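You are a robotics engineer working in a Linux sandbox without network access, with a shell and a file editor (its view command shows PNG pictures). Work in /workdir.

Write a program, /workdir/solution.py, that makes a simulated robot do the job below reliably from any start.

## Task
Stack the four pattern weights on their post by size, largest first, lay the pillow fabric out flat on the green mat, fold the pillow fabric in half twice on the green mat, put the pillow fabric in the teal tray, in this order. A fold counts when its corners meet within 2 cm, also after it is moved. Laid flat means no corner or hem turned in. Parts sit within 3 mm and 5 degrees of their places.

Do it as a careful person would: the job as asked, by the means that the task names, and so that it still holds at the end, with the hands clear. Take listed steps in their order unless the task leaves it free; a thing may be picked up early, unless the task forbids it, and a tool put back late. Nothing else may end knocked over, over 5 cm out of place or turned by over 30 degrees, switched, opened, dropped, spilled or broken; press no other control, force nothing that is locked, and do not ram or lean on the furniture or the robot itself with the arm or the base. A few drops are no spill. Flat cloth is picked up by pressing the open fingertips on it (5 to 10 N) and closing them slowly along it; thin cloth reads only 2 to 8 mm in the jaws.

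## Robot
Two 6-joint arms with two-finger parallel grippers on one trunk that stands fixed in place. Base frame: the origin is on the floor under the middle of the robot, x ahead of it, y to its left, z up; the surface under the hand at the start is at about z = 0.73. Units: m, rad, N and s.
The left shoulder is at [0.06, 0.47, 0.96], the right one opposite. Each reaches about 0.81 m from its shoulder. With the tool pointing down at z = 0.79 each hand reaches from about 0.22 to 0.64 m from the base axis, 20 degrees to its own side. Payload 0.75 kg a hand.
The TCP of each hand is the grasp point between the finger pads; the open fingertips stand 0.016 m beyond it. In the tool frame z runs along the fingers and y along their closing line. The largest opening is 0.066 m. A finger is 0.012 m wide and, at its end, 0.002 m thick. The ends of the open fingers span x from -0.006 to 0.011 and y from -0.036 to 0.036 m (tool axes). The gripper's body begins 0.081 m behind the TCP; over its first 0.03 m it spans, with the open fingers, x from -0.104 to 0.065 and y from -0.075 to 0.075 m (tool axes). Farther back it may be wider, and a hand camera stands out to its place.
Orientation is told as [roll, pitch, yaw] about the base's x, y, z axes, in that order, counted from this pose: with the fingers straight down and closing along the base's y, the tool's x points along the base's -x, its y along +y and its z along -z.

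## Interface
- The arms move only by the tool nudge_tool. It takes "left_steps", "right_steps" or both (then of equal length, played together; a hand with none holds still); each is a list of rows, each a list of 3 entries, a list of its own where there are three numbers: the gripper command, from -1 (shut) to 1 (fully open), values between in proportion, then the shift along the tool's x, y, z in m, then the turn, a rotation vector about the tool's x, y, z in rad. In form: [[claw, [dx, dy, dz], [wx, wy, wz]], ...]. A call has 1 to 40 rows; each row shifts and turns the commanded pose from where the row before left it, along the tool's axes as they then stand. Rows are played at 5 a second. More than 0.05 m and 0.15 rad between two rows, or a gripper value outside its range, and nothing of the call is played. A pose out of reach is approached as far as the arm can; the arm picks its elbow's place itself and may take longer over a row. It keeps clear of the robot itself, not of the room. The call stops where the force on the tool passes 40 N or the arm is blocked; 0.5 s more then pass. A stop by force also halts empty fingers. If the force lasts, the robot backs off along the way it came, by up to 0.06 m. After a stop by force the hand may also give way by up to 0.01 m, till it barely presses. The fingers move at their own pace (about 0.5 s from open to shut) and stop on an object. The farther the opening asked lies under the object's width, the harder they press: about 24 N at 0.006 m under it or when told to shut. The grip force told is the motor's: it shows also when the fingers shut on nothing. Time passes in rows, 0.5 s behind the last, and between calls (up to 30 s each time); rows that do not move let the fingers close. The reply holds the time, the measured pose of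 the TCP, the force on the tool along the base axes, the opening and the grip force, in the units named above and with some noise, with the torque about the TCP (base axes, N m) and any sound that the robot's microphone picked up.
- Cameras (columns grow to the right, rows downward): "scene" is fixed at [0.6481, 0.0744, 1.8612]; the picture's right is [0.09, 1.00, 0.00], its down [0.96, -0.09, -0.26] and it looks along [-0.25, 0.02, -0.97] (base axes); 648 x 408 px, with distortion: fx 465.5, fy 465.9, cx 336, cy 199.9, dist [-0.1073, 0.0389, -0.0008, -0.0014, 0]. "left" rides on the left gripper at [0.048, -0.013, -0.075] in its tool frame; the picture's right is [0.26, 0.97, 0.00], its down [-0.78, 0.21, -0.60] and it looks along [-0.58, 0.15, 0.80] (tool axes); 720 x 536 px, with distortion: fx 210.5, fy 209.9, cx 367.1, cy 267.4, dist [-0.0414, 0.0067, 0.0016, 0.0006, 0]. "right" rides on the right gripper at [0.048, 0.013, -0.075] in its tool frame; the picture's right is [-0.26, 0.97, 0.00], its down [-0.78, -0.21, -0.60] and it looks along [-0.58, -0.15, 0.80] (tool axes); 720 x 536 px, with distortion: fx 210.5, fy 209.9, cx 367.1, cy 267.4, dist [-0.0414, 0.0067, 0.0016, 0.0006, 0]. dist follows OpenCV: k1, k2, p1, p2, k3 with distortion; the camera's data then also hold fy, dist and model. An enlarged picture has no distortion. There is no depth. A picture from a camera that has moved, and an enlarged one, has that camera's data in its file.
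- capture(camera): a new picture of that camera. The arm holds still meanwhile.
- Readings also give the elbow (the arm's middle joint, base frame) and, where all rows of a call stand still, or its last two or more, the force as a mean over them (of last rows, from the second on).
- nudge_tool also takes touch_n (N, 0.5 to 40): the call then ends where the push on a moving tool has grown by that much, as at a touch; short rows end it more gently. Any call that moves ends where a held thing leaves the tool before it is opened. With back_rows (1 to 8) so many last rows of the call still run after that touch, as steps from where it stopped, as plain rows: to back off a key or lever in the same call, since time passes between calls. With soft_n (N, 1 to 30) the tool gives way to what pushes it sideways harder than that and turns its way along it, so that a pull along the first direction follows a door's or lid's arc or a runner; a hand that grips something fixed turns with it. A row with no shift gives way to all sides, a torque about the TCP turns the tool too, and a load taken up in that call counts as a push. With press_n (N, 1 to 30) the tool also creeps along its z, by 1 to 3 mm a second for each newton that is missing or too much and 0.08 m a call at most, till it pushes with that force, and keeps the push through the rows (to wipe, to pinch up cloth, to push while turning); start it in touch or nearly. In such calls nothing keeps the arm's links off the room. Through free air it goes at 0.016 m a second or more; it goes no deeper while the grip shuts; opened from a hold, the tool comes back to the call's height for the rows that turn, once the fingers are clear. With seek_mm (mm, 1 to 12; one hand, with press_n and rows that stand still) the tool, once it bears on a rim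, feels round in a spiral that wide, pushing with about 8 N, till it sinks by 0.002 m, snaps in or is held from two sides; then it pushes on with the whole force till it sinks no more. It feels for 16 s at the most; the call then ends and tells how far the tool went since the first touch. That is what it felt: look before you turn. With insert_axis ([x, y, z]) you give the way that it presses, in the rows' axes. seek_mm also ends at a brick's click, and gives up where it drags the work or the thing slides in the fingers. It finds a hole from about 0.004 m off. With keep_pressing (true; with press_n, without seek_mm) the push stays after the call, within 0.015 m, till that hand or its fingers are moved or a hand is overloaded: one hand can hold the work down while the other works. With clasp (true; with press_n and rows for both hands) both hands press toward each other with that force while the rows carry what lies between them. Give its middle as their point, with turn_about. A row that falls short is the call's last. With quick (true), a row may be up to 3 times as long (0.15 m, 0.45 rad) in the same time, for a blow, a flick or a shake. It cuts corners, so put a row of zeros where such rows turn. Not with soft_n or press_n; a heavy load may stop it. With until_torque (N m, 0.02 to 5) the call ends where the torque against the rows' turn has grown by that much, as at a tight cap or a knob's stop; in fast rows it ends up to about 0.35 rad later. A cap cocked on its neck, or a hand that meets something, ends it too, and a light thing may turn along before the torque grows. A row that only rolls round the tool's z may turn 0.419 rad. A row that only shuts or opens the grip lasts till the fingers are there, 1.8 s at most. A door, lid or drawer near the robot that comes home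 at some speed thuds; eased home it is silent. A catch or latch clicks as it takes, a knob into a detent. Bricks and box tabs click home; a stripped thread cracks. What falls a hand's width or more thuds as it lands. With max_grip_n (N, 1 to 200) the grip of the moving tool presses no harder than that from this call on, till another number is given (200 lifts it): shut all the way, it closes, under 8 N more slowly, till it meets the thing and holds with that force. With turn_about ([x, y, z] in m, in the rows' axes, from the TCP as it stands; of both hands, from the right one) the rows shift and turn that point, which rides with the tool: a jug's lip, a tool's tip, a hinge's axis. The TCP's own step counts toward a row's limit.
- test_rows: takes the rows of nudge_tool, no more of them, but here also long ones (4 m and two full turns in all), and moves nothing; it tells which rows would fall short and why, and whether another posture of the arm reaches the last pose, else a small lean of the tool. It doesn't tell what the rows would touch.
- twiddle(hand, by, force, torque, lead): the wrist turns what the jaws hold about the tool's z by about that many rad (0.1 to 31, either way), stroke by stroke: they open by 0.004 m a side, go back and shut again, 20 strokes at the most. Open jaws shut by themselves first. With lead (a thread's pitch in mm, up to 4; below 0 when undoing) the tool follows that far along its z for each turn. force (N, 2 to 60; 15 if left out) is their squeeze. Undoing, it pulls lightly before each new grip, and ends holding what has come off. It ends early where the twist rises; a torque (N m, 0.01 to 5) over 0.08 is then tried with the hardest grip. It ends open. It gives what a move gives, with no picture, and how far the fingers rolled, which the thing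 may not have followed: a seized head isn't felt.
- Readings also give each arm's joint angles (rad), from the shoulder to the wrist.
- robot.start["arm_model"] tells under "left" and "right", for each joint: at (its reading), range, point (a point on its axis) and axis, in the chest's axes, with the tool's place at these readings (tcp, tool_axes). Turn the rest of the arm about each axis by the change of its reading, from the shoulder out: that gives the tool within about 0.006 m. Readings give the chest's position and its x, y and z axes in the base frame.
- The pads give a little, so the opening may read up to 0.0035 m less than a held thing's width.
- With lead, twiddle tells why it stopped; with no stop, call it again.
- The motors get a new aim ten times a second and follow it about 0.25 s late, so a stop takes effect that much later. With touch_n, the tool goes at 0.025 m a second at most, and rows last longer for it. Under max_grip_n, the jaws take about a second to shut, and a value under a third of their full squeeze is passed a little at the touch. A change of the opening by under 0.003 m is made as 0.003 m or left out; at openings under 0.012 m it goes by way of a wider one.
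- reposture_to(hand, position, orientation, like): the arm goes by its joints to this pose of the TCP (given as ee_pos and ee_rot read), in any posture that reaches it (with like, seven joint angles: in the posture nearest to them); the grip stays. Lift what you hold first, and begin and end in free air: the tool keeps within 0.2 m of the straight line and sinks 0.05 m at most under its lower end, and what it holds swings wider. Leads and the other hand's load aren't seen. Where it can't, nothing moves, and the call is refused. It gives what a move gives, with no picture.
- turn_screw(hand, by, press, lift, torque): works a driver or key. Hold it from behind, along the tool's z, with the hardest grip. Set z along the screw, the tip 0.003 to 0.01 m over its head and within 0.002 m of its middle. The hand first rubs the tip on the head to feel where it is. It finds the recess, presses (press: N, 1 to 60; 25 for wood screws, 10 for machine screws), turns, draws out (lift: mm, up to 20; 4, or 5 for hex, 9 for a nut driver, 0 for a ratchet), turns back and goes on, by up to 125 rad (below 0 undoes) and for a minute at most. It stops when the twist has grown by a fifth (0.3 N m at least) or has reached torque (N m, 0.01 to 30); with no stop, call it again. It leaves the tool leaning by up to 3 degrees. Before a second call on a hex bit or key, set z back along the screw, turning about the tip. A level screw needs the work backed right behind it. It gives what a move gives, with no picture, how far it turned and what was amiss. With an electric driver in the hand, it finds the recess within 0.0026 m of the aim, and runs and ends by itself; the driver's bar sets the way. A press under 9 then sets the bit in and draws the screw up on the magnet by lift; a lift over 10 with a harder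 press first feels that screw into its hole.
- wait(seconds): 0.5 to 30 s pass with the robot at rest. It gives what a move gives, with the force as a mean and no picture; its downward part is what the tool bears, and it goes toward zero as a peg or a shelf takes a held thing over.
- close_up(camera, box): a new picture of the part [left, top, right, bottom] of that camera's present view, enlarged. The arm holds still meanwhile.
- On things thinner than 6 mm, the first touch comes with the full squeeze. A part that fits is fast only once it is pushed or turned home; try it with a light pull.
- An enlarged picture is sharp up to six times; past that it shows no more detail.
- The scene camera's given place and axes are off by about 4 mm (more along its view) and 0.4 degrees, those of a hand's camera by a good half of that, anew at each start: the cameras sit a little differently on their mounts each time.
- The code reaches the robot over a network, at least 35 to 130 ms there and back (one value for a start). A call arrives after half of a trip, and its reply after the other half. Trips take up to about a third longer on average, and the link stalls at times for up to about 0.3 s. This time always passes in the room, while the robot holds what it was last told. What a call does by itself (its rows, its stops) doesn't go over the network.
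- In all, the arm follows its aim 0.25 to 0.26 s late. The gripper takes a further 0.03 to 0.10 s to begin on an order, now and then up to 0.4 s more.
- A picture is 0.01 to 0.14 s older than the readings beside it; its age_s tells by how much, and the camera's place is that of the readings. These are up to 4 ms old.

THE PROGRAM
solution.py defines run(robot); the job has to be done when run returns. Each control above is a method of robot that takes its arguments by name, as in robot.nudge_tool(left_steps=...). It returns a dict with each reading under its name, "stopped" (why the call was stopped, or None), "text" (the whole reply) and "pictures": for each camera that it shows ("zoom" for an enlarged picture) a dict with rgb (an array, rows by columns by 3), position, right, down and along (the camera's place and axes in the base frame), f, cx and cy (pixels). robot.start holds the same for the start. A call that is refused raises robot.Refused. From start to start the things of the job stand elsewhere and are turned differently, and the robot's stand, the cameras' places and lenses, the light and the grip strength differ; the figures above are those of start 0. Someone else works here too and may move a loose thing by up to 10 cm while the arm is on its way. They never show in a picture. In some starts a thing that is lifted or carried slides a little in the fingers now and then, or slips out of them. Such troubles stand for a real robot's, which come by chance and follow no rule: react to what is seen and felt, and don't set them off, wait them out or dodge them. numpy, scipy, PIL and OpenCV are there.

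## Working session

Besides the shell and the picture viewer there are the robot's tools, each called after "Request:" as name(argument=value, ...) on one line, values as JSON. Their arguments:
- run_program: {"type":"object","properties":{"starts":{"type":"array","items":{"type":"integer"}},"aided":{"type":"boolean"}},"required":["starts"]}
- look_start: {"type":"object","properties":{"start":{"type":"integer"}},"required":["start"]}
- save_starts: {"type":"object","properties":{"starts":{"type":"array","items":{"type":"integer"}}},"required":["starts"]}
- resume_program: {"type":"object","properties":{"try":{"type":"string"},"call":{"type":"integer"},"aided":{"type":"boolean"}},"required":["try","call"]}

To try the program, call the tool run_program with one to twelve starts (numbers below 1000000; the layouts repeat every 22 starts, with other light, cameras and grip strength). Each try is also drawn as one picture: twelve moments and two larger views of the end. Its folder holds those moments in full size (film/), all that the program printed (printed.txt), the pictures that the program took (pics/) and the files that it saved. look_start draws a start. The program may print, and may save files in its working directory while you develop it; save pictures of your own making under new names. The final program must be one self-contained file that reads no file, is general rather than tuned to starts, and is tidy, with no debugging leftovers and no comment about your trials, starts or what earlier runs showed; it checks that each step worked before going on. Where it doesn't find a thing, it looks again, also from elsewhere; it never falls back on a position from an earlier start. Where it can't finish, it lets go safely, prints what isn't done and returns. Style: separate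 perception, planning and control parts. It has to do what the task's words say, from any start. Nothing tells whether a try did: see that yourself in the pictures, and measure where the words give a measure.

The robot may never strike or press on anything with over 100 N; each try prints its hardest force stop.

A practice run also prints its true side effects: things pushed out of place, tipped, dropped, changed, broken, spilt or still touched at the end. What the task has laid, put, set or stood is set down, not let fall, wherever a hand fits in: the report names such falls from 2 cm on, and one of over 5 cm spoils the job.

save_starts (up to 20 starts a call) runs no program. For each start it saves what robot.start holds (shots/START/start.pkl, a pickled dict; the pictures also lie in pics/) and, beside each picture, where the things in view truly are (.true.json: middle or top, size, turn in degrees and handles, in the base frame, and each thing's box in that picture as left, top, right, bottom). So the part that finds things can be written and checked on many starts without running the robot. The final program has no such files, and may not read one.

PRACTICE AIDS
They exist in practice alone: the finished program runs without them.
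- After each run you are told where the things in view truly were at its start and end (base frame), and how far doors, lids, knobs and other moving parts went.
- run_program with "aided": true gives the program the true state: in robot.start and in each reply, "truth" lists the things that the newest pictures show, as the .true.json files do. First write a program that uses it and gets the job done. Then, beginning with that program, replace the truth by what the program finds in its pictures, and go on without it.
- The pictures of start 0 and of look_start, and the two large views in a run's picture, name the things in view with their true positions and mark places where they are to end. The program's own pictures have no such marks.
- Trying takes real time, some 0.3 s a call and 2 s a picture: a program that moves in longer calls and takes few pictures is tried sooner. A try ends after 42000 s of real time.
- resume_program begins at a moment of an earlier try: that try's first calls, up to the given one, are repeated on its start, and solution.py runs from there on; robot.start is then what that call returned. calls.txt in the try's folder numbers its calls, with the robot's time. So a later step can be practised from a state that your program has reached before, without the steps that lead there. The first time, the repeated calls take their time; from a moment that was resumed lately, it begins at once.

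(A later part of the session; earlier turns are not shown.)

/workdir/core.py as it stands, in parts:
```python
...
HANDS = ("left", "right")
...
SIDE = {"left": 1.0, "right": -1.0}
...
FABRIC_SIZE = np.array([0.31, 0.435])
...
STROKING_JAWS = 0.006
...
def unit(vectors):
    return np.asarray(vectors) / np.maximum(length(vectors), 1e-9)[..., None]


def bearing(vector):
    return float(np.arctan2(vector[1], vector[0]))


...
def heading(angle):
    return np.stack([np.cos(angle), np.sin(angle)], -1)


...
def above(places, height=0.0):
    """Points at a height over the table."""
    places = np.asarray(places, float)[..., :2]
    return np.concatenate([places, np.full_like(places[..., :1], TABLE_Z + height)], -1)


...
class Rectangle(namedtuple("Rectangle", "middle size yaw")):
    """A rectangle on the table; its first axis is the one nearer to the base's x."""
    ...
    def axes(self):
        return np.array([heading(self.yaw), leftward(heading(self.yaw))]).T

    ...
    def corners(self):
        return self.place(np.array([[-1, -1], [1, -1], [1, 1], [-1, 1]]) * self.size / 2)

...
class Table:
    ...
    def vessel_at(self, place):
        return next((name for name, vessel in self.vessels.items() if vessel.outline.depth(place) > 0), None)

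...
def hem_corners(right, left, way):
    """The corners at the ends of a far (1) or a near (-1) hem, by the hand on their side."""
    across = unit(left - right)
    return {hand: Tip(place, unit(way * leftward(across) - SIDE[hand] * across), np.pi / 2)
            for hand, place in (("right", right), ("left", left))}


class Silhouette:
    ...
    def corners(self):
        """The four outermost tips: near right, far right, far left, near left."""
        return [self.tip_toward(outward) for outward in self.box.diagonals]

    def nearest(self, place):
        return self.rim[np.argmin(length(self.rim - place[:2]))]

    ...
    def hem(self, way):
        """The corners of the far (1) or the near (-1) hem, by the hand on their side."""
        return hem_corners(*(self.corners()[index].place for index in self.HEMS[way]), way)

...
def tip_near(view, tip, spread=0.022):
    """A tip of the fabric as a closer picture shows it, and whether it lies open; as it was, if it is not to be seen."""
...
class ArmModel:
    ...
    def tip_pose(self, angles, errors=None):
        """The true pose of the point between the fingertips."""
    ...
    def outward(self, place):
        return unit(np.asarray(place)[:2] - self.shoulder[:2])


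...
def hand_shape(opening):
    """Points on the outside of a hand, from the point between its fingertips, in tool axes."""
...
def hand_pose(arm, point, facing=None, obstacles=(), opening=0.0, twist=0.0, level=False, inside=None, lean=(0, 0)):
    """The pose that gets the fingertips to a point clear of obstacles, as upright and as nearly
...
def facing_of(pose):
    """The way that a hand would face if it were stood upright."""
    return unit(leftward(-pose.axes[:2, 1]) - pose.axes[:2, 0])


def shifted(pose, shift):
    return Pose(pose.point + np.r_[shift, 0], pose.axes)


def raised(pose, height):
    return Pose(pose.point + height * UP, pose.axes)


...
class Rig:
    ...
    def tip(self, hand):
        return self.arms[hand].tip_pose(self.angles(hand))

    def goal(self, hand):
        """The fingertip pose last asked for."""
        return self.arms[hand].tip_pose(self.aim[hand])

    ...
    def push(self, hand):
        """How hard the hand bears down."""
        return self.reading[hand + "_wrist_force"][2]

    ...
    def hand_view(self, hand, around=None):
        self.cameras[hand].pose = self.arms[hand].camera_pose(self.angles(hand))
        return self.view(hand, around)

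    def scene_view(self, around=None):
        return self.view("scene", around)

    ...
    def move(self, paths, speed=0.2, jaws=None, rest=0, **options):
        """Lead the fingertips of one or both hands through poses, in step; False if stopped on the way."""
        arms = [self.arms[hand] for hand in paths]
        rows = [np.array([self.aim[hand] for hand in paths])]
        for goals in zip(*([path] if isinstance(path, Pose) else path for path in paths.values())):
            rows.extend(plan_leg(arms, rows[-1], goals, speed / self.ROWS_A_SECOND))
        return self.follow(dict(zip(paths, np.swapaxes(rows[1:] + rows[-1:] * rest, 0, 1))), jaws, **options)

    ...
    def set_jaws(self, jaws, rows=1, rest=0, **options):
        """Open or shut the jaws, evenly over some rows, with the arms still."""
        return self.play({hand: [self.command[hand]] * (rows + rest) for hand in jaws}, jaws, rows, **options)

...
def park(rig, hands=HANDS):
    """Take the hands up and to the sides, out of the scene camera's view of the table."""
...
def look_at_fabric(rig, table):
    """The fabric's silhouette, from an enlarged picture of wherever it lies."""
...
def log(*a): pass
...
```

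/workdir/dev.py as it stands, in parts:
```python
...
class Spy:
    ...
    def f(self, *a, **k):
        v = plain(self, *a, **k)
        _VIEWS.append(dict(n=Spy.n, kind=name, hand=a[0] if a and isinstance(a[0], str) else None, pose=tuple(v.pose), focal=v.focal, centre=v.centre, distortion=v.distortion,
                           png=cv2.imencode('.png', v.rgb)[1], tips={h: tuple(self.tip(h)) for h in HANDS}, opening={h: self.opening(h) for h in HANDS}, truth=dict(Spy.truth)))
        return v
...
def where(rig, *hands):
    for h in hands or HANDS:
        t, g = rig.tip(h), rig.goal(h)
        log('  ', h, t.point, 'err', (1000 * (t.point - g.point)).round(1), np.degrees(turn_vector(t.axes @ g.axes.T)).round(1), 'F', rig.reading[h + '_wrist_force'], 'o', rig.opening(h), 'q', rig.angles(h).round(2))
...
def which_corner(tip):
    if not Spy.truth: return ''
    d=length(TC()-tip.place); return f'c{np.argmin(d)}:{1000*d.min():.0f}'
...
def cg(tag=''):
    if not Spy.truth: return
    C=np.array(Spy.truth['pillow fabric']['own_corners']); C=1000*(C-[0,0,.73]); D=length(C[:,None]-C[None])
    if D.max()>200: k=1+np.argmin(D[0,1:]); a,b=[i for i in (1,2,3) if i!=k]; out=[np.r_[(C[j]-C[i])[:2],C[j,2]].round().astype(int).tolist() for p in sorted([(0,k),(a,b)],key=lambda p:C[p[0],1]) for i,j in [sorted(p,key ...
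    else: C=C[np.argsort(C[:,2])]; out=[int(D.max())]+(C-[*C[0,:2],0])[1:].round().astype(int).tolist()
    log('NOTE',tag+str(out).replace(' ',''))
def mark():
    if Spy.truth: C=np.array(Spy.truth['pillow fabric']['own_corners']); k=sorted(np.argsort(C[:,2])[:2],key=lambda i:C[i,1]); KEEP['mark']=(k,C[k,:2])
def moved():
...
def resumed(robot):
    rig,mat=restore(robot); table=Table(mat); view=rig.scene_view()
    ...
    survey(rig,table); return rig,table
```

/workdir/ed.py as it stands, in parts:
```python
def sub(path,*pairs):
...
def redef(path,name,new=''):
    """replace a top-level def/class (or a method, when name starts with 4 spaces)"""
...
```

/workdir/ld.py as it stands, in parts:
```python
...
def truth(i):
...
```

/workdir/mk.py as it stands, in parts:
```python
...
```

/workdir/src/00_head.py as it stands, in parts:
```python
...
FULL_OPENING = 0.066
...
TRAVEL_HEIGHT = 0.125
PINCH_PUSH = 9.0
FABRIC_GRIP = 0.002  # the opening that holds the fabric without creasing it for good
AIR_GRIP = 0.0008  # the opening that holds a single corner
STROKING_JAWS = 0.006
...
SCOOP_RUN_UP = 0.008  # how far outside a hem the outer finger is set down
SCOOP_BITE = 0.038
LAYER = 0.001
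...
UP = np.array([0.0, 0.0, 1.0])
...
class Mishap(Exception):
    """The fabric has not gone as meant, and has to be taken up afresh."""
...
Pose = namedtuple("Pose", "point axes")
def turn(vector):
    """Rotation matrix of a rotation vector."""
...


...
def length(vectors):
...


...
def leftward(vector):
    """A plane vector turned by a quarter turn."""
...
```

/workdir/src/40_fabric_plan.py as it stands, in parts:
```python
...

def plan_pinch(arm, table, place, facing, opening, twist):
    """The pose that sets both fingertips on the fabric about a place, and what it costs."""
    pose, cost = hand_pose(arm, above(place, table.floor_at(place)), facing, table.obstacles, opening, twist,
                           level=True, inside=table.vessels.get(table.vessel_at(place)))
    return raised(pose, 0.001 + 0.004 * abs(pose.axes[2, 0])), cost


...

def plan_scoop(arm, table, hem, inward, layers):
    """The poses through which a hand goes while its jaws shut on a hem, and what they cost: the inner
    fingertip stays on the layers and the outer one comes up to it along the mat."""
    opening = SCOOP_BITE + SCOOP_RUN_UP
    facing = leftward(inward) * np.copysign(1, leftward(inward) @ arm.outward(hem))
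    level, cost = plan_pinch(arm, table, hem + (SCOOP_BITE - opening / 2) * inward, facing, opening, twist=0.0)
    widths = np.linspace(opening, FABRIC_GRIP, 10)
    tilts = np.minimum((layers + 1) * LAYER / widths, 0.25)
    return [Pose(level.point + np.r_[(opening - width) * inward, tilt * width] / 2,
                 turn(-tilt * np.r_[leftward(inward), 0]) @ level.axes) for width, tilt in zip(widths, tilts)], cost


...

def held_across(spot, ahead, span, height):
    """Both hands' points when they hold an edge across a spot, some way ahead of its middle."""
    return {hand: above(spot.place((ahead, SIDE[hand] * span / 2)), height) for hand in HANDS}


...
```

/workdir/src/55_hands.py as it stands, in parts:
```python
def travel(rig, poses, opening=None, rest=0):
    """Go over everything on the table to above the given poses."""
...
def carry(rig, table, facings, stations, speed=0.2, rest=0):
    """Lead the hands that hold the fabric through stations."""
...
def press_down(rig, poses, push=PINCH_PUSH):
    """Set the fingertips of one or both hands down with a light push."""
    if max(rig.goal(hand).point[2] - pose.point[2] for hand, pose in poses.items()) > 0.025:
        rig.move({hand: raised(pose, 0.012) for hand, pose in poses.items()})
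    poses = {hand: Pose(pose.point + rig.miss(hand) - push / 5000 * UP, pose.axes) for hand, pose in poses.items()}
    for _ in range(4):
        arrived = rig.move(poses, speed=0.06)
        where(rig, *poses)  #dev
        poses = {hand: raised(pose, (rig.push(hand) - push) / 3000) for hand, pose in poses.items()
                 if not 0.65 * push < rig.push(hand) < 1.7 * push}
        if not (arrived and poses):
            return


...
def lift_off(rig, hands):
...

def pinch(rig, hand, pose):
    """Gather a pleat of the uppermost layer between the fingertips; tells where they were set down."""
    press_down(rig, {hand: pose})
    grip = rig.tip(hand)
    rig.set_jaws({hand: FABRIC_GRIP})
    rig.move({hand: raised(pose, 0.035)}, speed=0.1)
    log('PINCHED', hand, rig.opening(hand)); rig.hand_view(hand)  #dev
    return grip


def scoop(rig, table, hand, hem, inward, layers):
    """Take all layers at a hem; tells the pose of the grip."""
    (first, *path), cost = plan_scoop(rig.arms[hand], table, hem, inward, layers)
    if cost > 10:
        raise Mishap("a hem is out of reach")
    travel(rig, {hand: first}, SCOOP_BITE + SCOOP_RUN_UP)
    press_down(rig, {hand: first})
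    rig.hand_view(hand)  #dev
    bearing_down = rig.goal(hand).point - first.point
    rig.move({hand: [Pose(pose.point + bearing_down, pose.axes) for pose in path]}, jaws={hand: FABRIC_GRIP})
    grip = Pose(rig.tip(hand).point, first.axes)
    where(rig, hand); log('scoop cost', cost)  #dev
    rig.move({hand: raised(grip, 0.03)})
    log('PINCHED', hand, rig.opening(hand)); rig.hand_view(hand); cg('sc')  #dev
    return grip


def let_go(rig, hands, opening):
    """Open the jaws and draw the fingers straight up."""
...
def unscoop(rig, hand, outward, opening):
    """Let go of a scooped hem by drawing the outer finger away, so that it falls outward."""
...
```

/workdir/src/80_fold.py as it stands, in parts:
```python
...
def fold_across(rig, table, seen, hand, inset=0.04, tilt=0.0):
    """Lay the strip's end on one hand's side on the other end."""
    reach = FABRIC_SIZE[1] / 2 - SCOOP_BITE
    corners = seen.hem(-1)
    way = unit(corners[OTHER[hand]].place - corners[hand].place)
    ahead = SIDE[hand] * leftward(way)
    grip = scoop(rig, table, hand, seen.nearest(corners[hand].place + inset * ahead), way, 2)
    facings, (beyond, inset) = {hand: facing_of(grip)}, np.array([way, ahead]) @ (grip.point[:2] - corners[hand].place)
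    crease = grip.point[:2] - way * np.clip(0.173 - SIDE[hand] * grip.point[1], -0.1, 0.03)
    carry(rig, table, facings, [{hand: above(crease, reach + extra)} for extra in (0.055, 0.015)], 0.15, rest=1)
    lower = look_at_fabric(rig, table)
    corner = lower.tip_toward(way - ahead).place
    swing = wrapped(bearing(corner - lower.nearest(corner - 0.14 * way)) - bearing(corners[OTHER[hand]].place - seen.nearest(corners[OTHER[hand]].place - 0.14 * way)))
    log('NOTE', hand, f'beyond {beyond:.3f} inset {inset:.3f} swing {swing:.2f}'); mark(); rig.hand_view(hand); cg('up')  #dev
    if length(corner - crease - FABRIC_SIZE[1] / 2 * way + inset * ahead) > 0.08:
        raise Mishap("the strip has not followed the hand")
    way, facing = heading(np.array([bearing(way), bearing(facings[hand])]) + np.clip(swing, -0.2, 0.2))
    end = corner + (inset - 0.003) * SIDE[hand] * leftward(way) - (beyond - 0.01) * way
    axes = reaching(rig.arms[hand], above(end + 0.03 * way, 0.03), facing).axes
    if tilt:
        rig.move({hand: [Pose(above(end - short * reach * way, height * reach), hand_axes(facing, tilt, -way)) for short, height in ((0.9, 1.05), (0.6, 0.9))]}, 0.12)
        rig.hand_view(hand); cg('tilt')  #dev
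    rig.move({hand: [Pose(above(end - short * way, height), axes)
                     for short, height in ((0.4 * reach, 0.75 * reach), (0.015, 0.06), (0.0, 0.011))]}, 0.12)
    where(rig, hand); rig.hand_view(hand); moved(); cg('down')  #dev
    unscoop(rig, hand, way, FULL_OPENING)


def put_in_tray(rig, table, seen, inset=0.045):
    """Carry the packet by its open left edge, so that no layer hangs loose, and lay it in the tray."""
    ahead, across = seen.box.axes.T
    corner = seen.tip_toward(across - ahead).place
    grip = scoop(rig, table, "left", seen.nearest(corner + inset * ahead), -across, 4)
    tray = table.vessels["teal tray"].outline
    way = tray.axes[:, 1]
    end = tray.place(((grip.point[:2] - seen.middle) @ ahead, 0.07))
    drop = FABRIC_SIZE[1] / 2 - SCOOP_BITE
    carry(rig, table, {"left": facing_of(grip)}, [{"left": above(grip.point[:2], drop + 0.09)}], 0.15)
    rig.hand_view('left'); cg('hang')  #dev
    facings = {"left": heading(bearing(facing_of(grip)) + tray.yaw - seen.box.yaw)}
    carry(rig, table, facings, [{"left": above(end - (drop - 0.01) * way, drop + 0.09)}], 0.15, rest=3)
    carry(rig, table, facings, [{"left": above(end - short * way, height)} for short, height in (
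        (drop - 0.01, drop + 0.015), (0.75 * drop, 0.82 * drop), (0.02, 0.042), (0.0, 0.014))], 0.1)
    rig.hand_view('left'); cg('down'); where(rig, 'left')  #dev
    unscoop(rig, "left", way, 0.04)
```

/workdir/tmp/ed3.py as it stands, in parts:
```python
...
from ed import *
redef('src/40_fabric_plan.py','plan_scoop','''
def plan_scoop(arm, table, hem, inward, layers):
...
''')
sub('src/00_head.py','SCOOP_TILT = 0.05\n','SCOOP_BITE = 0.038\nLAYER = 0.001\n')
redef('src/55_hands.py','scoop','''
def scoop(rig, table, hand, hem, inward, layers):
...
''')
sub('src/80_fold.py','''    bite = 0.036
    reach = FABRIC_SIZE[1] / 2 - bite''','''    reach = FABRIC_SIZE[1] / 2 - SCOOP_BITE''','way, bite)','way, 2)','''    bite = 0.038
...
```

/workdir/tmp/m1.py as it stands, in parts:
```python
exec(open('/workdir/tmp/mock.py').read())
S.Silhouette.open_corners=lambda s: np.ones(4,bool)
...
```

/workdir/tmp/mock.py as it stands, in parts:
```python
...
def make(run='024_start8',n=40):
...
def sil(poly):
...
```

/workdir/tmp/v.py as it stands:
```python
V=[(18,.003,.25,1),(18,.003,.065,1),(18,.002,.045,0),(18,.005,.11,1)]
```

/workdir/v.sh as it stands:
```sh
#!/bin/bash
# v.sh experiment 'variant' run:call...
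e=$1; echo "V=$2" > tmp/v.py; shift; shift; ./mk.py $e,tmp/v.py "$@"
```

View /workdir/tmp/a.png

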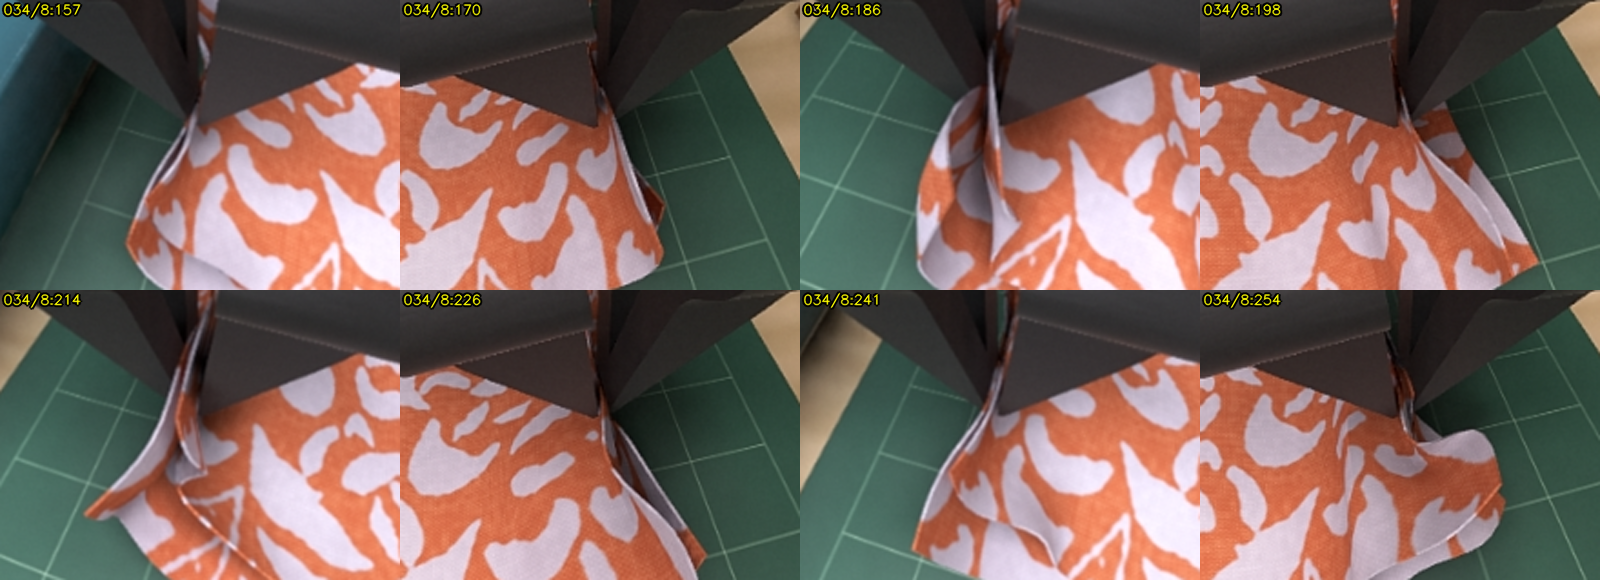

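```bash
cd /workdir && cat > tmp/ed4.py <<'E'
import sys; sys.path.insert(0,'/workdir')
from ed import *
redef('src/40_fabric_plan.py','plan_scoop','''
def plan_scoop(arm, table, hem, inward, layers):
    """The pose with one fingertip on the mat before a hem and one on its layers, and what it costs."""
    opening = SCOOP_BITE + SCOOP_RUN_UP
    facing = leftward(inward) * np.copysign(1, leftward(inward) @ arm.outward(hem))
    pose, cost = plan_pinch(arm, table, hem + (SCOOP_BITE - opening / 2) * inward, facing, opening, twist=0.0)
    tilt = turn(-layers * LAYER / opening * np.r_[leftward(inward), 0])
    return Pose(pose.point + layers * LAYER / 2 * UP, tilt @ pose.axes), cost
''')
redef('src/55_hands.py','pinch','''
def pinch(rig, hand, pose, push=PINCH_PUSH):
    """Gather what lies between the fingertips and lift it a little; tells where they were set down."""
    press_down(rig, {hand: pose}, push)
    grip = rig.tip(hand)
    rig.set_jaws({hand: FABRIC_GRIP}, rows=1 if push == PINCH_PUSH else 9)
    rig.move({hand: raised(pose, 0.035)}, speed=0.1)
    log('PINCHED', hand, rig.opening(hand)); rig.hand_view(hand)  #dev
    return grip
''')
redef('src/55_hands.py','scoop','''
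def scoop(rig, table, hand, hem, inward, layers):
    """Take all layers at a hem; tells the pose of the grip, or None if a layer stayed behind."""
    pose, cost = plan_scoop(rig.arms[hand], table, hem, inward, layers)
    if cost > 10:
        raise Mishap("a hem is out of reach")
    travel(rig, {hand: pose}, SCOOP_BITE + SCOOP_RUN_UP)
    grip = pinch(rig, hand, pose, SCOOP_PUSH)
    log('VIEW1')  #dev
    rig.move({hand: raised(shifted(pose, 0.025 * inward), 0.055)}, speed=0.1)
    rig.hand_view(hand); log('VIEW2'); cg('sc'); C = np.array(Spy.truth['pillow fabric']['own_corners'])  #dev
    if C[length(C[:, :2] - hem) < 0.15, 2].min() > 0.745:
        return grip
    log('NOTE MISSED')  #dev
    rig.move({hand: raised(shifted(pose, 0.01 * inward), 0.006)}, speed=0.1)
    unscoop(rig, hand, -inward, 0.05)
    return None
''')
sub('src/00_head.py','PINCH_PUSH = 9.0\n','PINCH_PUSH = 9.0\nSCOOP_PUSH = 17.0\n')
sub('src/55_hands.py','if not 0.65 * push < rig.push(hand) < 1.7 * push}','if not push - 3 < rig.push(hand) < push + 6}')
sub('src/80_fold.py','''way, 2)
''','''way, 2)
    if grip is None:
        return False
''','''-across, 4)
''','''-across, 4)
    if grip is None:
        return False
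''','''way, FULL_OPENING)
''','''way, FULL_OPENING)
    return True
''','''way, 0.04)
''','''way, 0.04)
    return True
''')
E
python3 tmp/ed4.py; cat > e25.py <<'E'
def main(robot):
    rig,table=resumed(robot); seen=look_at_fabric(rig,table); cg('F1'); log('NOTE',V)
    for _ in range(3):
        ok=fold_across(rig,table,seen,'right',V[0],V[1]); park(rig); seen=look_at_fabric(rig,table)
        if ok: break
    moved(); cg('F2')
    for _ in range(3):
        ok=put_in_tray(rig,table,seen,V[2]); park(rig); seen=look_at_fabric(rig,table); cg('END')
        if ok: break
E
./v.sh e25.py '(0.035,0,0.035)' 028_start8:145
```

```text
(no output)
```

Request:
resume_program(try="028_start8", call=145, aided=true)

```text
start 8: the program ran to its end; ended at 278 s after 81 calls; force stops 0; side effects: none; picture: runs/035_start8/film.png
truly, at the start (base frame, m): weight post middle [0.56, -0.364, 0.772], turned -36.0 degrees; large pattern weight middle [0.422, -0.431, 0.744], turned -90.0 degrees; medium pattern weight middle [0.329, -0.364, 0.744], turned -90.0 degrees; small pattern weight middle [0.329, -0.442, 0.744], turned -90.0 degrees; tiny pattern weight middle [0.407, -0.353, 0.744], turned -172.0 degrees; pillow fabric middle [0.647, 0.311, 0.753], its own corners [[0.718, 0.412, 0.745], [0.546, 0.39, 0.739], [0.56, 0.217, 0.739], [0.761, 0.244, 0.747]], 28% lying open; green mat top [0.475, -0.025, 0.73], turned 90.0 degrees; fabric tray top [0.398, 0.363, 0.734], turned -87.0 degrees; pattern weight tray middle [0.375, -0.401, 0.736], turned -90.0 degrees
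truly, at the end (base frame, m): weight post middle [0.56, -0.364, 0.772], turned -36.0 degrees; large pattern weight middle [0.422, -0.431, 0.744], turned -90.0 degrees; medium pattern weight middle [0.329, -0.364, 0.744], turned -90.0 degrees; small pattern weight middle [0.329, -0.442, 0.744], turned -90.0 degrees; tiny pattern weight middle [0.407, -0.353, 0.744], turned -172.0 degrees; pillow fabric middle [0.439, 0.065, 0.737], its own corners [[0.386, 0.221, 0.739], [0.399, 0.145, 0.731], [0.388, 0.155, 0.731], [0.408, 0.187, 0.744]], 27% lying open; green mat top [0.475, -0.025, 0.73], turned 90.0 degrees; fabric tray top [0.398, 0.363, 0.734], turned -87.0 degrees; teal tray middle [0.398, 0.363, 0.75], turned -87.0 degrees; pattern weight tray middle [0.375, -0.401, 0.736], turned -90.0 degrees
```

```bash
cd /workdir && ./v.sh e25.py '(0.05,0.8,0.05)' 028_start8:145
```

```text
(no output)
```

Request:
resume_program(try="028_start8", call=145, aided=true)

```text
start 8: the program ran to its end; ended at 274 s after 79 calls; force stops 0; side effects: none; picture: runs/036_start8/film.png
truly, at the start (base frame, m): weight post middle [0.56, -0.364, 0.772], turned -36.0 degrees; large pattern weight middle [0.422, -0.431, 0.744], turned -90.0 degrees; medium pattern weight middle [0.329, -0.364, 0.744], turned -90.0 degrees; small pattern weight middle [0.329, -0.442, 0.744], turned -90.0 degrees; tiny pattern weight middle [0.407, -0.353, 0.744], turned -172.0 degrees; pillow fabric middle [0.647, 0.311, 0.753], its own corners [[0.718, 0.412, 0.745], [0.546, 0.39, 0.739], [0.56, 0.217, 0.739], [0.761, 0.244, 0.747]], 28% lying open; green mat top [0.475, -0.025, 0.73], turned 90.0 degrees; fabric tray top [0.398, 0.363, 0.734], turned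 -87.0 degrees; pattern weight tray middle [0.375, -0.401, 0.736], turned -90.0 degrees
truly, at the end (base frame, m): weight post middle [0.56, -0.364, 0.772], turned -36.0 degrees; large pattern weight middle [0.422, -0.431, 0.744], turned -90.0 degrees; medium pattern weight middle [0.329, -0.364, 0.744], turned -90.0 degrees; small pattern weight middle [0.329, -0.442, 0.744], turned -90.0 degrees; tiny pattern weight middle [0.407, -0.353, 0.744], turned -172.0 degrees; pillow fabric middle [0.448, 0.067, 0.737], its own corners [[0.428, 0.222, 0.731], [0.382, 0.132, 0.732], [0.371, 0.142, 0.731], [0.408, 0.138, 0.741]], 26% lying open; green mat top [0.475, -0.025, 0.73], turned 90.0 degrees; fabric tray top [0.398, 0.363, 0.734], turned -87.0 degrees; teal tray middle [0.398, 0.363, 0.75], turned -87.0 degrees; pattern weight tray middle [0.375, -0.401, 0.736], turned -90.0 degrees
```

```bash
cd /workdir; python3 summ.py '03[56]*'; R=0.15 python3 tmp/hv.py 035 7 8:151-260 036:8:151-260
```

```text
start8 [149:0.07] {F1[[-8,2,3],[12,-13,2]]} {(0.035, 0, 0.035)} R2.3 {sc[[-17,9,84],[12,-13,2]]} [162:0.0577] {right beyond 0.014 inset 0.037 swing -0.14} {up[[-16,7,222],[10,-14,2]]} {mv[[4,5],[3,4]]} {down[38,[11,-13,1],[8,-18,17],[-10,-9,33]]} {open[42,[10,-13,1],[8,-16,32],[-11,4,34]]} [171:0.035] {mv[[10,14],[10,13]]} {F2[64,[-10,13,1],[4,41,19],[1,61,21]]} !176left the tool L2.5 {sc[78,[9,-9,2],[-5,-12,74],[13,-22,75]]} {MISSED} {open[35,[7,-10,1],[17,21,10],[-18,13,12]]} [190:0.0346] {END[41,[-8,9,1],[-25,32,8],[12,33,9]]} L3.2 {sc[71,[11,-10,2],[-22,-4,64],[21,-17,67]]} {MISSED} {open[43,[11,-11,1],[20,10,12],[-23,13,13]]} [207:0.035] {END[59,[-11,11,1],[13,33,21],[-26,48,24]]} !212left the tool L2.5 {sc[80,[10,-10,2],[-25,0,71],[0,-20,79]]} {MISSED} {open[74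,[11,-10,2],[18,29,17],[-6,61,19]]} [226:0.0357] {END[77,[-11,10,1],[-13,76,9],[9,42,14]]}
start8 [149:0.07] {F1[[-8,2,3],[12,-13,2]]} {(0.05, 0.8, 0.05)} R2.1 {sc[[3,24,89],[12,-13,2]]} [160:0.0576] {right beyond 0.016 inset 0.050 swing -0.05} {up[[7,22,228],[12,-13,2]]} {tilt[[4,25,174],[12,-13,2]]} {mv[[-1,3],[0,1]]} {down[43,[-11,11,1],[0,1,12],[7,-4,38]]} {open[51,[11,-12,2],[19,-7,23],[20,17,44]]} [171:0.034] {mv[[4,9],[5,8]]} {F2[75,[11,-12,2],[41,56,14],[26,14,28]]} L3.2 {sc[60,[10,-11,2],[32,-26,45],[36,4,49]]} {MISSED} {open[74,[-54,-47,1],[-45,-59,2],[-18,-63,10]]} [189:0.0334] {END[79,[-56,-54,1],[-46,-65,2],[-19,-64,18]]} L3.9 {sc[75,[11,-11,2],[38,-22,24],[57,-2,51]]} {MISSED} {open[95,[-62,-70,1],[-52,-80,2],[-21,-81,7]]} [206:0.0337] {END[94,[-60,-70,1],[-50,-80,2],[-23,-77,17]]} L4.4 {sc[85,[11,-10,2],[38,-17,21],[67,29,46]]} {MISSED} {open[104,[-65,-80,1],[-54,-89,2],[-28,-83,12]]} [224:0.0343] {END[101,[-57,-80,1],[-46,-90,2],[-20,-84,11]]}
```

View /workdir/tmp/a.png

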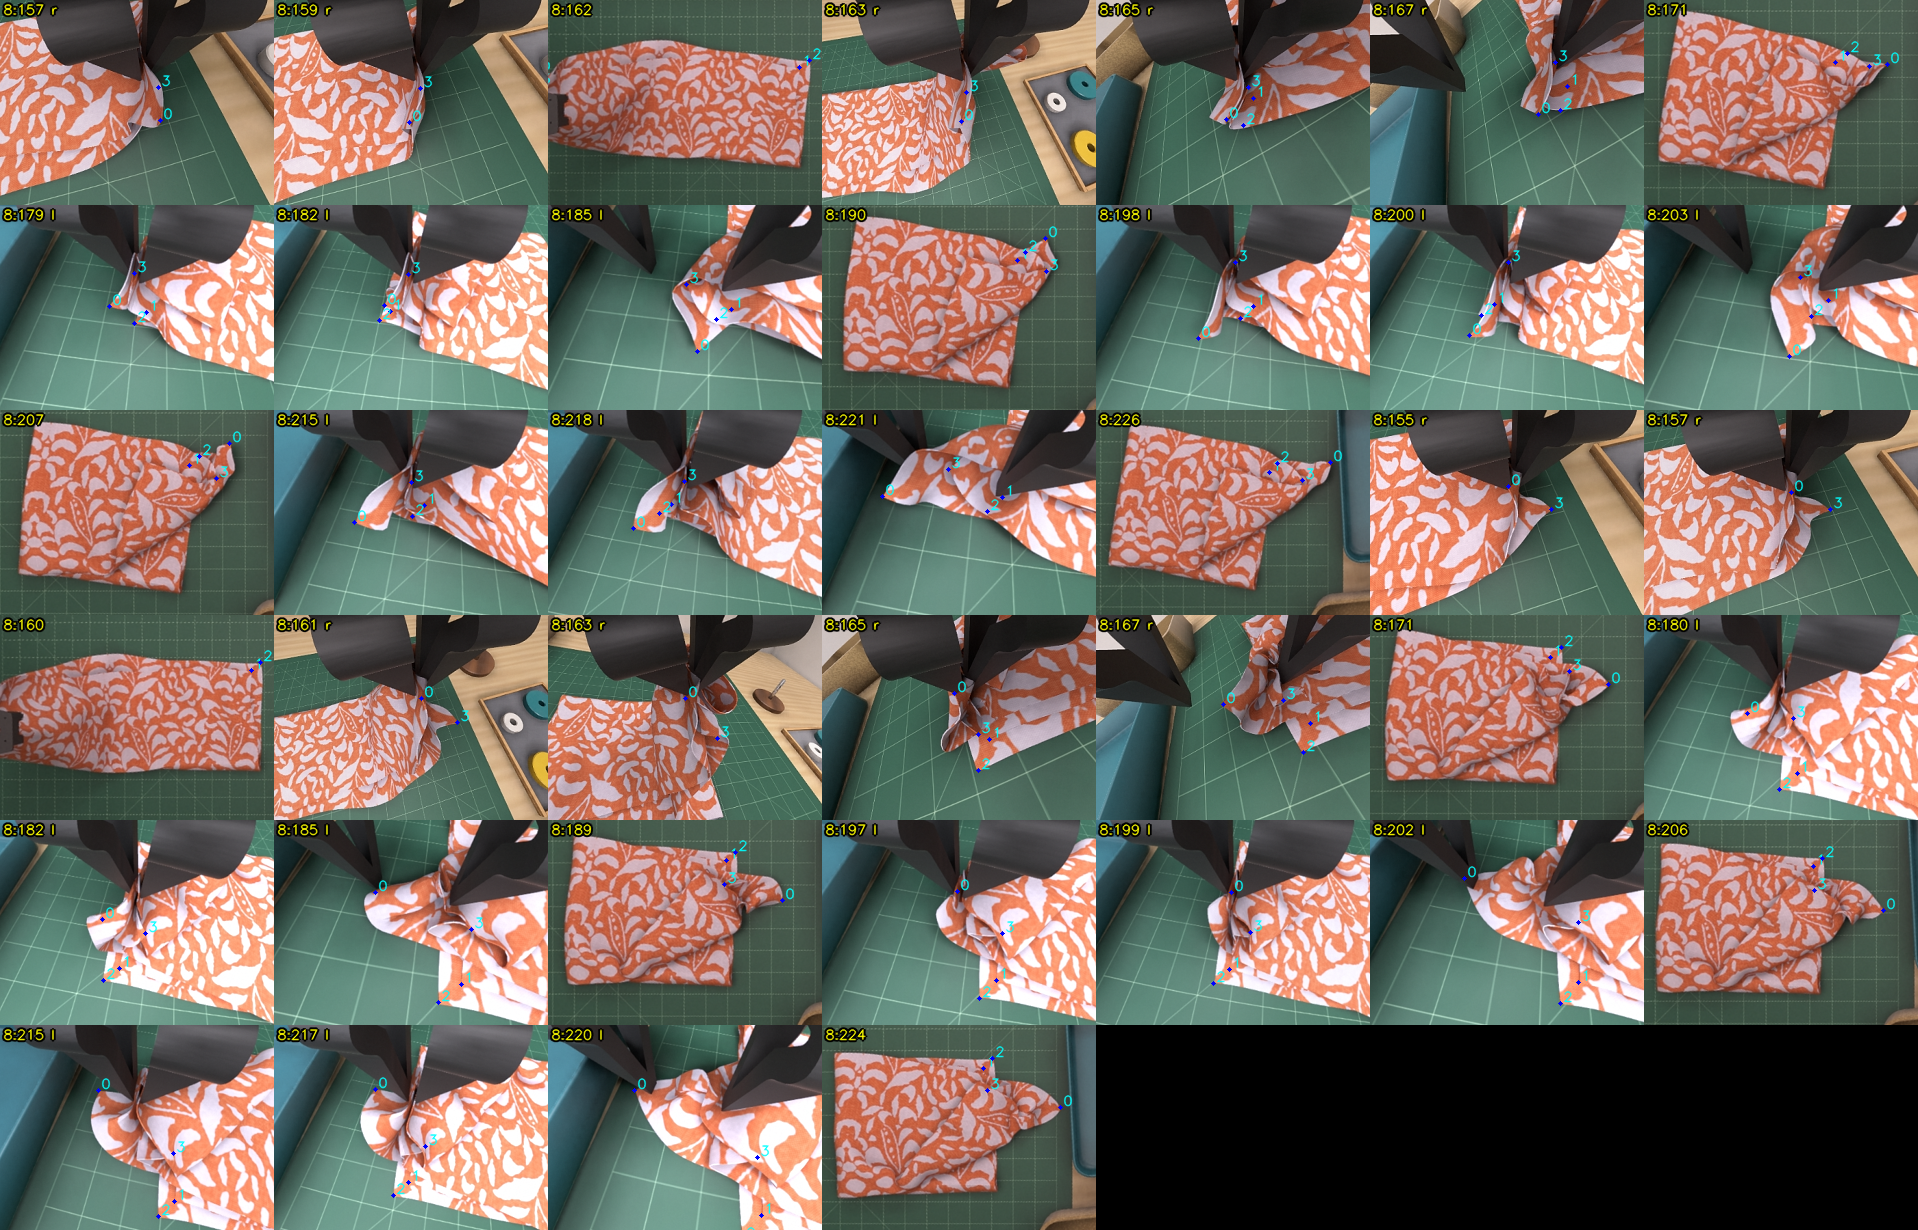

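```bash
cd /workdir && cp -r src tmp/src_036 && cat > tmp/ed5.py <<'E'
import sys; sys.path.insert(0,'/workdir')
from ed import *
sub('src/40_fabric_plan.py','def plan_pinch(arm, table, place, facing, opening, twist):','def plan_pinch(arm, table, place, facing, opening, twist, lean=(0, 0)):',
'level=True, inside=table.vessels.get(table.vessel_at(place)))','level=True, inside=table.vessels.get(table.vessel_at(place)), lean=lean)',
'def plan_scoop(arm, table, hem, inward, layers):','def plan_scoop(arm, table, hem, inward, layers, lean):','facing, opening, twist=0.0)','facing, opening, 0.0, lean)',
'def held_across(','''def plan_swivel(arms, table, strip, goal):
    """The poses through which two hands turn the strip under their fingertips, till it lies as a goal does."""
    paths = {hand: [] for hand in HANDS}
    for share, (hand, along) in product(np.linspace(0, 1, 10), zip(HANDS, (0.085, -0.14))):
        between = Rectangle(strip.middle + share ** 2 * (goal.middle - strip.middle), None,
                            strip.yaw + share * (goal.yaw - strip.yaw))
        place = between.place((0.0, along))
        facing = heading(between.yaw + 0.75 - 0.75 * SIDE[hand])
        pose, _ = hand_pose(arms[hand], above(place, 0.002), facing, table.obstacles, STROKING_JAWS,
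                            lean=0.3 * arms[hand].outward(place))
        paths[hand].append(raised(pose, 0.005 * length(pose.axes[2, :2])))
    return paths


def held_across(''')
redef('src/55_hands.py','pinch','''
def pinch(rig, hand, pose):
    """Gather a pleat of the uppermost layer between the fingertips; tells where they were set down."""
    press_down(rig, {hand: pose})
    grip = rig.tip(hand)
    rig.set_jaws({hand: FABRIC_GRIP})
    rig.move({hand: raised(pose, 0.035)}, speed=0.1)
    log('PINCHED', hand, rig.opening(hand)); rig.hand_view(hand)  #dev
    return grip
''')
redef('src/55_hands.py','scoop','''
def scoop(rig, table, places, inward, layers):
    """Take all layers at one or two places on a hem; tells the poses of the grips, or None if a layer stayed behind."""
    middle = np.mean(list(places.values()), axis=0)
    plans = {hand: plan_scoop(rig.arms[hand], table, place, inward, layers, 0.56 * unit(middle - place))
             for hand, place in places.items()}
    poses = {hand: pose for hand, (pose, _) in plans.items()}
    if max(cost for _, cost in plans.values()) > 10:
        raise Mishap("a hem is out of reach")
    travel(rig, poses, SCOOP_BITE + SCOOP_RUN_UP)
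    press_down(rig, poses, SCOOP_PUSH)
    grips = {hand: Pose(rig.tip(hand).point, pose.axes) for hand, pose in poses.items()}
    rig.set_jaws(dict.fromkeys(poses, FABRIC_GRIP), rows=9)
    rig.move({hand: raised(pose, 0.04) for hand, pose in poses.items()}, speed=0.1)
    for h in poses: log('PINCHED', h, rig.opening(h)); rig.hand_view(h); log('VIEW1')  #dev
    cg('sc'); C = np.array(Spy.truth['pillow fabric']['own_corners'])  #dev
    if C[length(C[:, :2] - middle) < 0.15, 2].min() > 0.74:
        return grips
    log('NOTE MISSED')  #dev
    rig.move({hand: raised(shifted(pose, 0.01 * inward), 0.006) for hand, pose in poses.items()}, speed=0.1)
    unscoop(rig, poses, -inward, 0.05)
    return None
''')
redef('src/55_hands.py','unscoop','''
def unscoop(rig, hands, outward, opening):
    """Let go of a scooped hem by drawing the outer fingers away, so that it falls outward."""
    rig.move({hand: shifted(rig.goal(hand), opening / 2 * outward) for hand in hands}, 0.04, dict.fromkeys(hands, opening))
    where(rig, *hands); [rig.hand_view(h) for h in hands]; cg('open')  #dev
    lift_off(rig, hands)


def swivel(rig, table, strip, goal):
    """Turn the strip on the mat under the fingertips of both hands."""
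    paths = plan_swivel(rig.arms, table, strip, goal)
    starts = {hand: path[0] for hand, path in paths.items()}
    travel(rig, starts, STROKING_JAWS)
    press_down(rig, starts, 13.0)
    rig.move({hand: [raised(pose, rig.goal(hand).point[2] - path[0].point[2]) for pose in path[1:]]
              for hand, path in paths.items()}, speed=0.06)
    where(rig); rig.scene_view(above(table.mat.corners))  #dev
    lift_off(rig, HANDS)
''')
redef('src/80_fold.py','fold_across','''
def fold_across(rig, table, seen):
    """Lay the near end of the strip, which points away from the robot, on its far end; False if it was not taken."""
    reach, inset = FABRIC_SIZE[1] / 2 - SCOOP_BITE, 0.025
    near = seen.hem(-1)
    across = unit(near["left"].place - near["right"].place)
    ahead = -leftward(across)
    grips = scoop(rig, table, {hand: seen.nearest(corner.place - SIDE[hand] * inset * across)
                               for hand, corner in near.items()}, ahead, 2)
    if grips is None:
        return False
    middle = (grips["left"].point + grips["right"].point)[:2] / 2
    span = length(grips["left"].point - grips["right"].point)
    def lead(frame, stations):
        swing = turn((frame.yaw - bearing(ahead)) * UP)
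        rig.move({hand: [Pose(held_across(frame, way, span, height)[hand], swing @ grips[hand].axes) for way, height in stations] for hand in HANDS}, 0.12, rest=1)
    crease = Rectangle(np.array([table.mat.corners[:, 0].min() + 0.03, middle[1]]), None, bearing(ahead))
    crease.middle[0] = max(crease.middle[0], 0.32)
    lead(crease, [(0.0, reach + 0.03), (0.55 * reach, 0.85 * reach), (0.83 * reach, 0.5 * reach)]); cg('up')
    expected = hem_corners(*crease.place([(reach + SCOOP_BITE, way * FABRIC_SIZE[0] / 4) for way in (-1, 1)]), 1)
    (left, _), (right, _) = (tip_near(rig.hand_view(hand), expected[hand], 0.06) for hand in HANDS)
    mark(); log('NOTE far', which_corner(left), ((left.place - expected['left'].place) * 1000).round(), ((right.place - left.place) * 1000).round()); look_at_fabric(rig, table)  #dev
    end = Rectangle(left.place, None, bearing(leftward(right.place - left.place)))
    end = end._replace(middle=end.place((-SCOOP_BITE, (middle - near["left"].place) @ across)))
    lead(end, [(-0.005, 0.05), (0.0, 0.009)])
    where(rig); [rig.hand_view(h) for h in HANDS]; moved(); cg('down')  #dev
    unscoop(rig, HANDS, end.axes[:, 0], FULL_OPENING)
    return True
''')
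redef('src/80_fold.py','put_in_tray','''
def put_in_tray(rig, table, seen, inset=0.06):
    """Carry the packet by its open far edge, so that no layer hangs loose, and lay it in the tray; False if it was not taken."""
    ahead, across = seen.box.axes.T
    grips = scoop(rig, table, {"left": seen.nearest(seen.hem(1)["left"].place - inset * across)}, -ahead, 4)
    if grips is None:
        return False
    grip, tray = grips["left"], table.vessels["teal tray"].outline
    way = tray.axes[:, 1]
    end = tray.place((-(grip.point[:2] - seen.middle) @ across, 0.066))
    drop = FABRIC_SIZE[1] / 2 - SCOOP_BITE
    carry(rig, table, {"left": facing_of(grip)}, [{"left": above(seen.middle, drop + 0.09)}], 0.15)
    rig.hand_view('left'); cg('hang')  #dev
    facings = {"left": heading(bearing(facing_of(grip)) + bearing(way) - seen.box.yaw)}
    carry(rig, table, facings, [{"left": above(end - (drop - 0.01) * way, drop + 0.09)}], 0.15, rest=3)
    carry(rig, table, facings, [{"left": above(end - short * way, height)} for short, height in (
        (drop - 0.01, drop + 0.015), (0.75 * drop, 0.82 * drop), (0.02, 0.042), (0.0, 0.014))], 0.1)
    rig.hand_view('left'); cg('down'); where(rig, 'left')  #dev
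    unscoop(rig, ["left"], way, 0.036)
    return True
''')
E
python3 tmp/ed5.py; cat > e25.py <<'E'
def main(robot):
    rig,table=resumed(robot); seen=look_at_fabric(rig,table); cg('F1'); log('NOTE',V)
    swivel(rig,table,seen.box,Rectangle(np.array([0.515,0.0]),None,-np.pi/2)); park(rig); seen=look_at_fabric(rig,table); cg('SW')
    for _ in range(3):
        ok=fold_across(rig,table,seen); park(rig); seen=look_at_fabric(rig,table)
        if ok: break
    moved(); cg('F2')
    for _ in range(2):
        ok=put_in_tray(rig,table,seen); park(rig); seen=look_at_fabric(rig,table); cg('END')
        if ok: break
E
./v.sh e25.py '0' 028_start8:145; cat > tmp/m2.py <<'E'
exec(open('/workdir/tmp/mock.py').read())
rig,table,V=make(); park(rig); S.look_at_fabric=lambda *a:None; S.tip_near=lambda v,t,s=0:(t,True)
pf=rig.follow
def follow(tracks,*a,**k):
    for h,t in tracks.items():
        t=np.vstack([rig.aim[h],t])
        if np.abs(t[:,4]).min()<0.25 or np.abs(np.diff(t,axis=0)).max()>0.35: print('  sing',h,len(t),t[0].round(2),t[-1].round(2),np.abs(t[:,4]).min().round(2),[f.name for f in traceback.extract_stack()][1:-3])
    if len(tracks)==2:
        d=[]
        for qs in zip(*tracks.values()):
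            B=[p.point+hand_shape(0.05)@p.axes.T for h,q in zip(tracks,qs) for p in [rig.arms[h].tip_pose(q)]]; d.append(length(B[0][:,None]-B[1]).min())
        if min(d)<0.08: print('  gap',round(min(d),3),np.argmin(d),len(d),[f.name for f in traceback.extract_stack()][1:-2])
    return pf(tracks,*a,**k)
rig.follow=follow
swivel(rig,table,Rectangle(np.array([0.46,-0.02]),None,0.),Rectangle(np.array([0.515,0.0]),None,-np.pi/2)); park(rig)
class T(dict):
    def __bool__(s): return False
S.Spy.truth=T({'pillow fabric':dict(own_corners=[[.3,0,.8],[.55,0,.8]])}); S.fab=lambda:0
fold_across(rig,table,sil(Rectangle(np.array([0.515,0.0]),np.array([.435,.155]),0.).corners)); park(rig)
put_in_tray(rig,table,sil(Rectangle(np.array([0.45,0.0]),np.array([.22,.155]),0.).corners))
E
python3 tmp/m2.py 2>&1 | tail -30 | cut -c1-200
```

```text
  gap 0.023 20 21 ['swivel', 'move']
  gap 0.023 2 3 ['swivel', 'lift_off', 'move']
  gap 0.008 2 13 ['park', 'move']
  gap 0.036 6 7 ['fold_across', 'scoop', 'travel', 'move']
  gap 0.035 2 3 ['fold_across', 'scoop', 'press_down', 'move']
  gap 0.034 0 2 ['fold_across', 'scoop', 'press_down', 'move']
  gap 0.034 0 1 ['fold_across', 'scoop', 'press_down', 'move']
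  gap 0.034 0 1 ['fold_across', 'scoop', 'press_down', 'move']
  gap 0.034 0 1 ['fold_across', 'scoop', 'press_down', 'move']
  gap 0.033 0 3 ['fold_across', 'scoop', 'move']
  gap 0.034 0 17 ['fold_across', 'lead', 'move']
  gap 0.036 2 5 ['fold_across', 'lead', 'move']
  gap 0.036 0 5 ['fold_across', 'unscoop', 'move']
  gap 0.035 0 3 ['fold_across', 'unscoop', 'lift_off', 'move']
  gap 0.042 0 12 ['park', 'move']
Traceback (most recent call last):
  File "/workdir/tmp/m2.py", line 20, in <module>
    put_in_tray(rig,table,sil(Rectangle(np.array([0.45,0.0]),np.array([.22,.155]),0.).corners))
    ~~~~~~~~~~~^^^^^^^^^^^^^^^^^^^^^^^^^^^^^^^^^^^^^^^^^^^^^^^^^^^^^^^^^^^^^^^^^^^^^^^^^^^^^^^^
  File "/workdir/solution.py", line 1846, in put_in_tray
    grips = scoop(rig, table, {"left": seen.nearest(seen.hem(1)["left"].place - inset * across)}, -ahead, 4)
  File "/workdir/solution.py", line 1291, in scoop
    raise Mishap("a hem is out of reach")
solution.Mishap: a hem is out of reach
```

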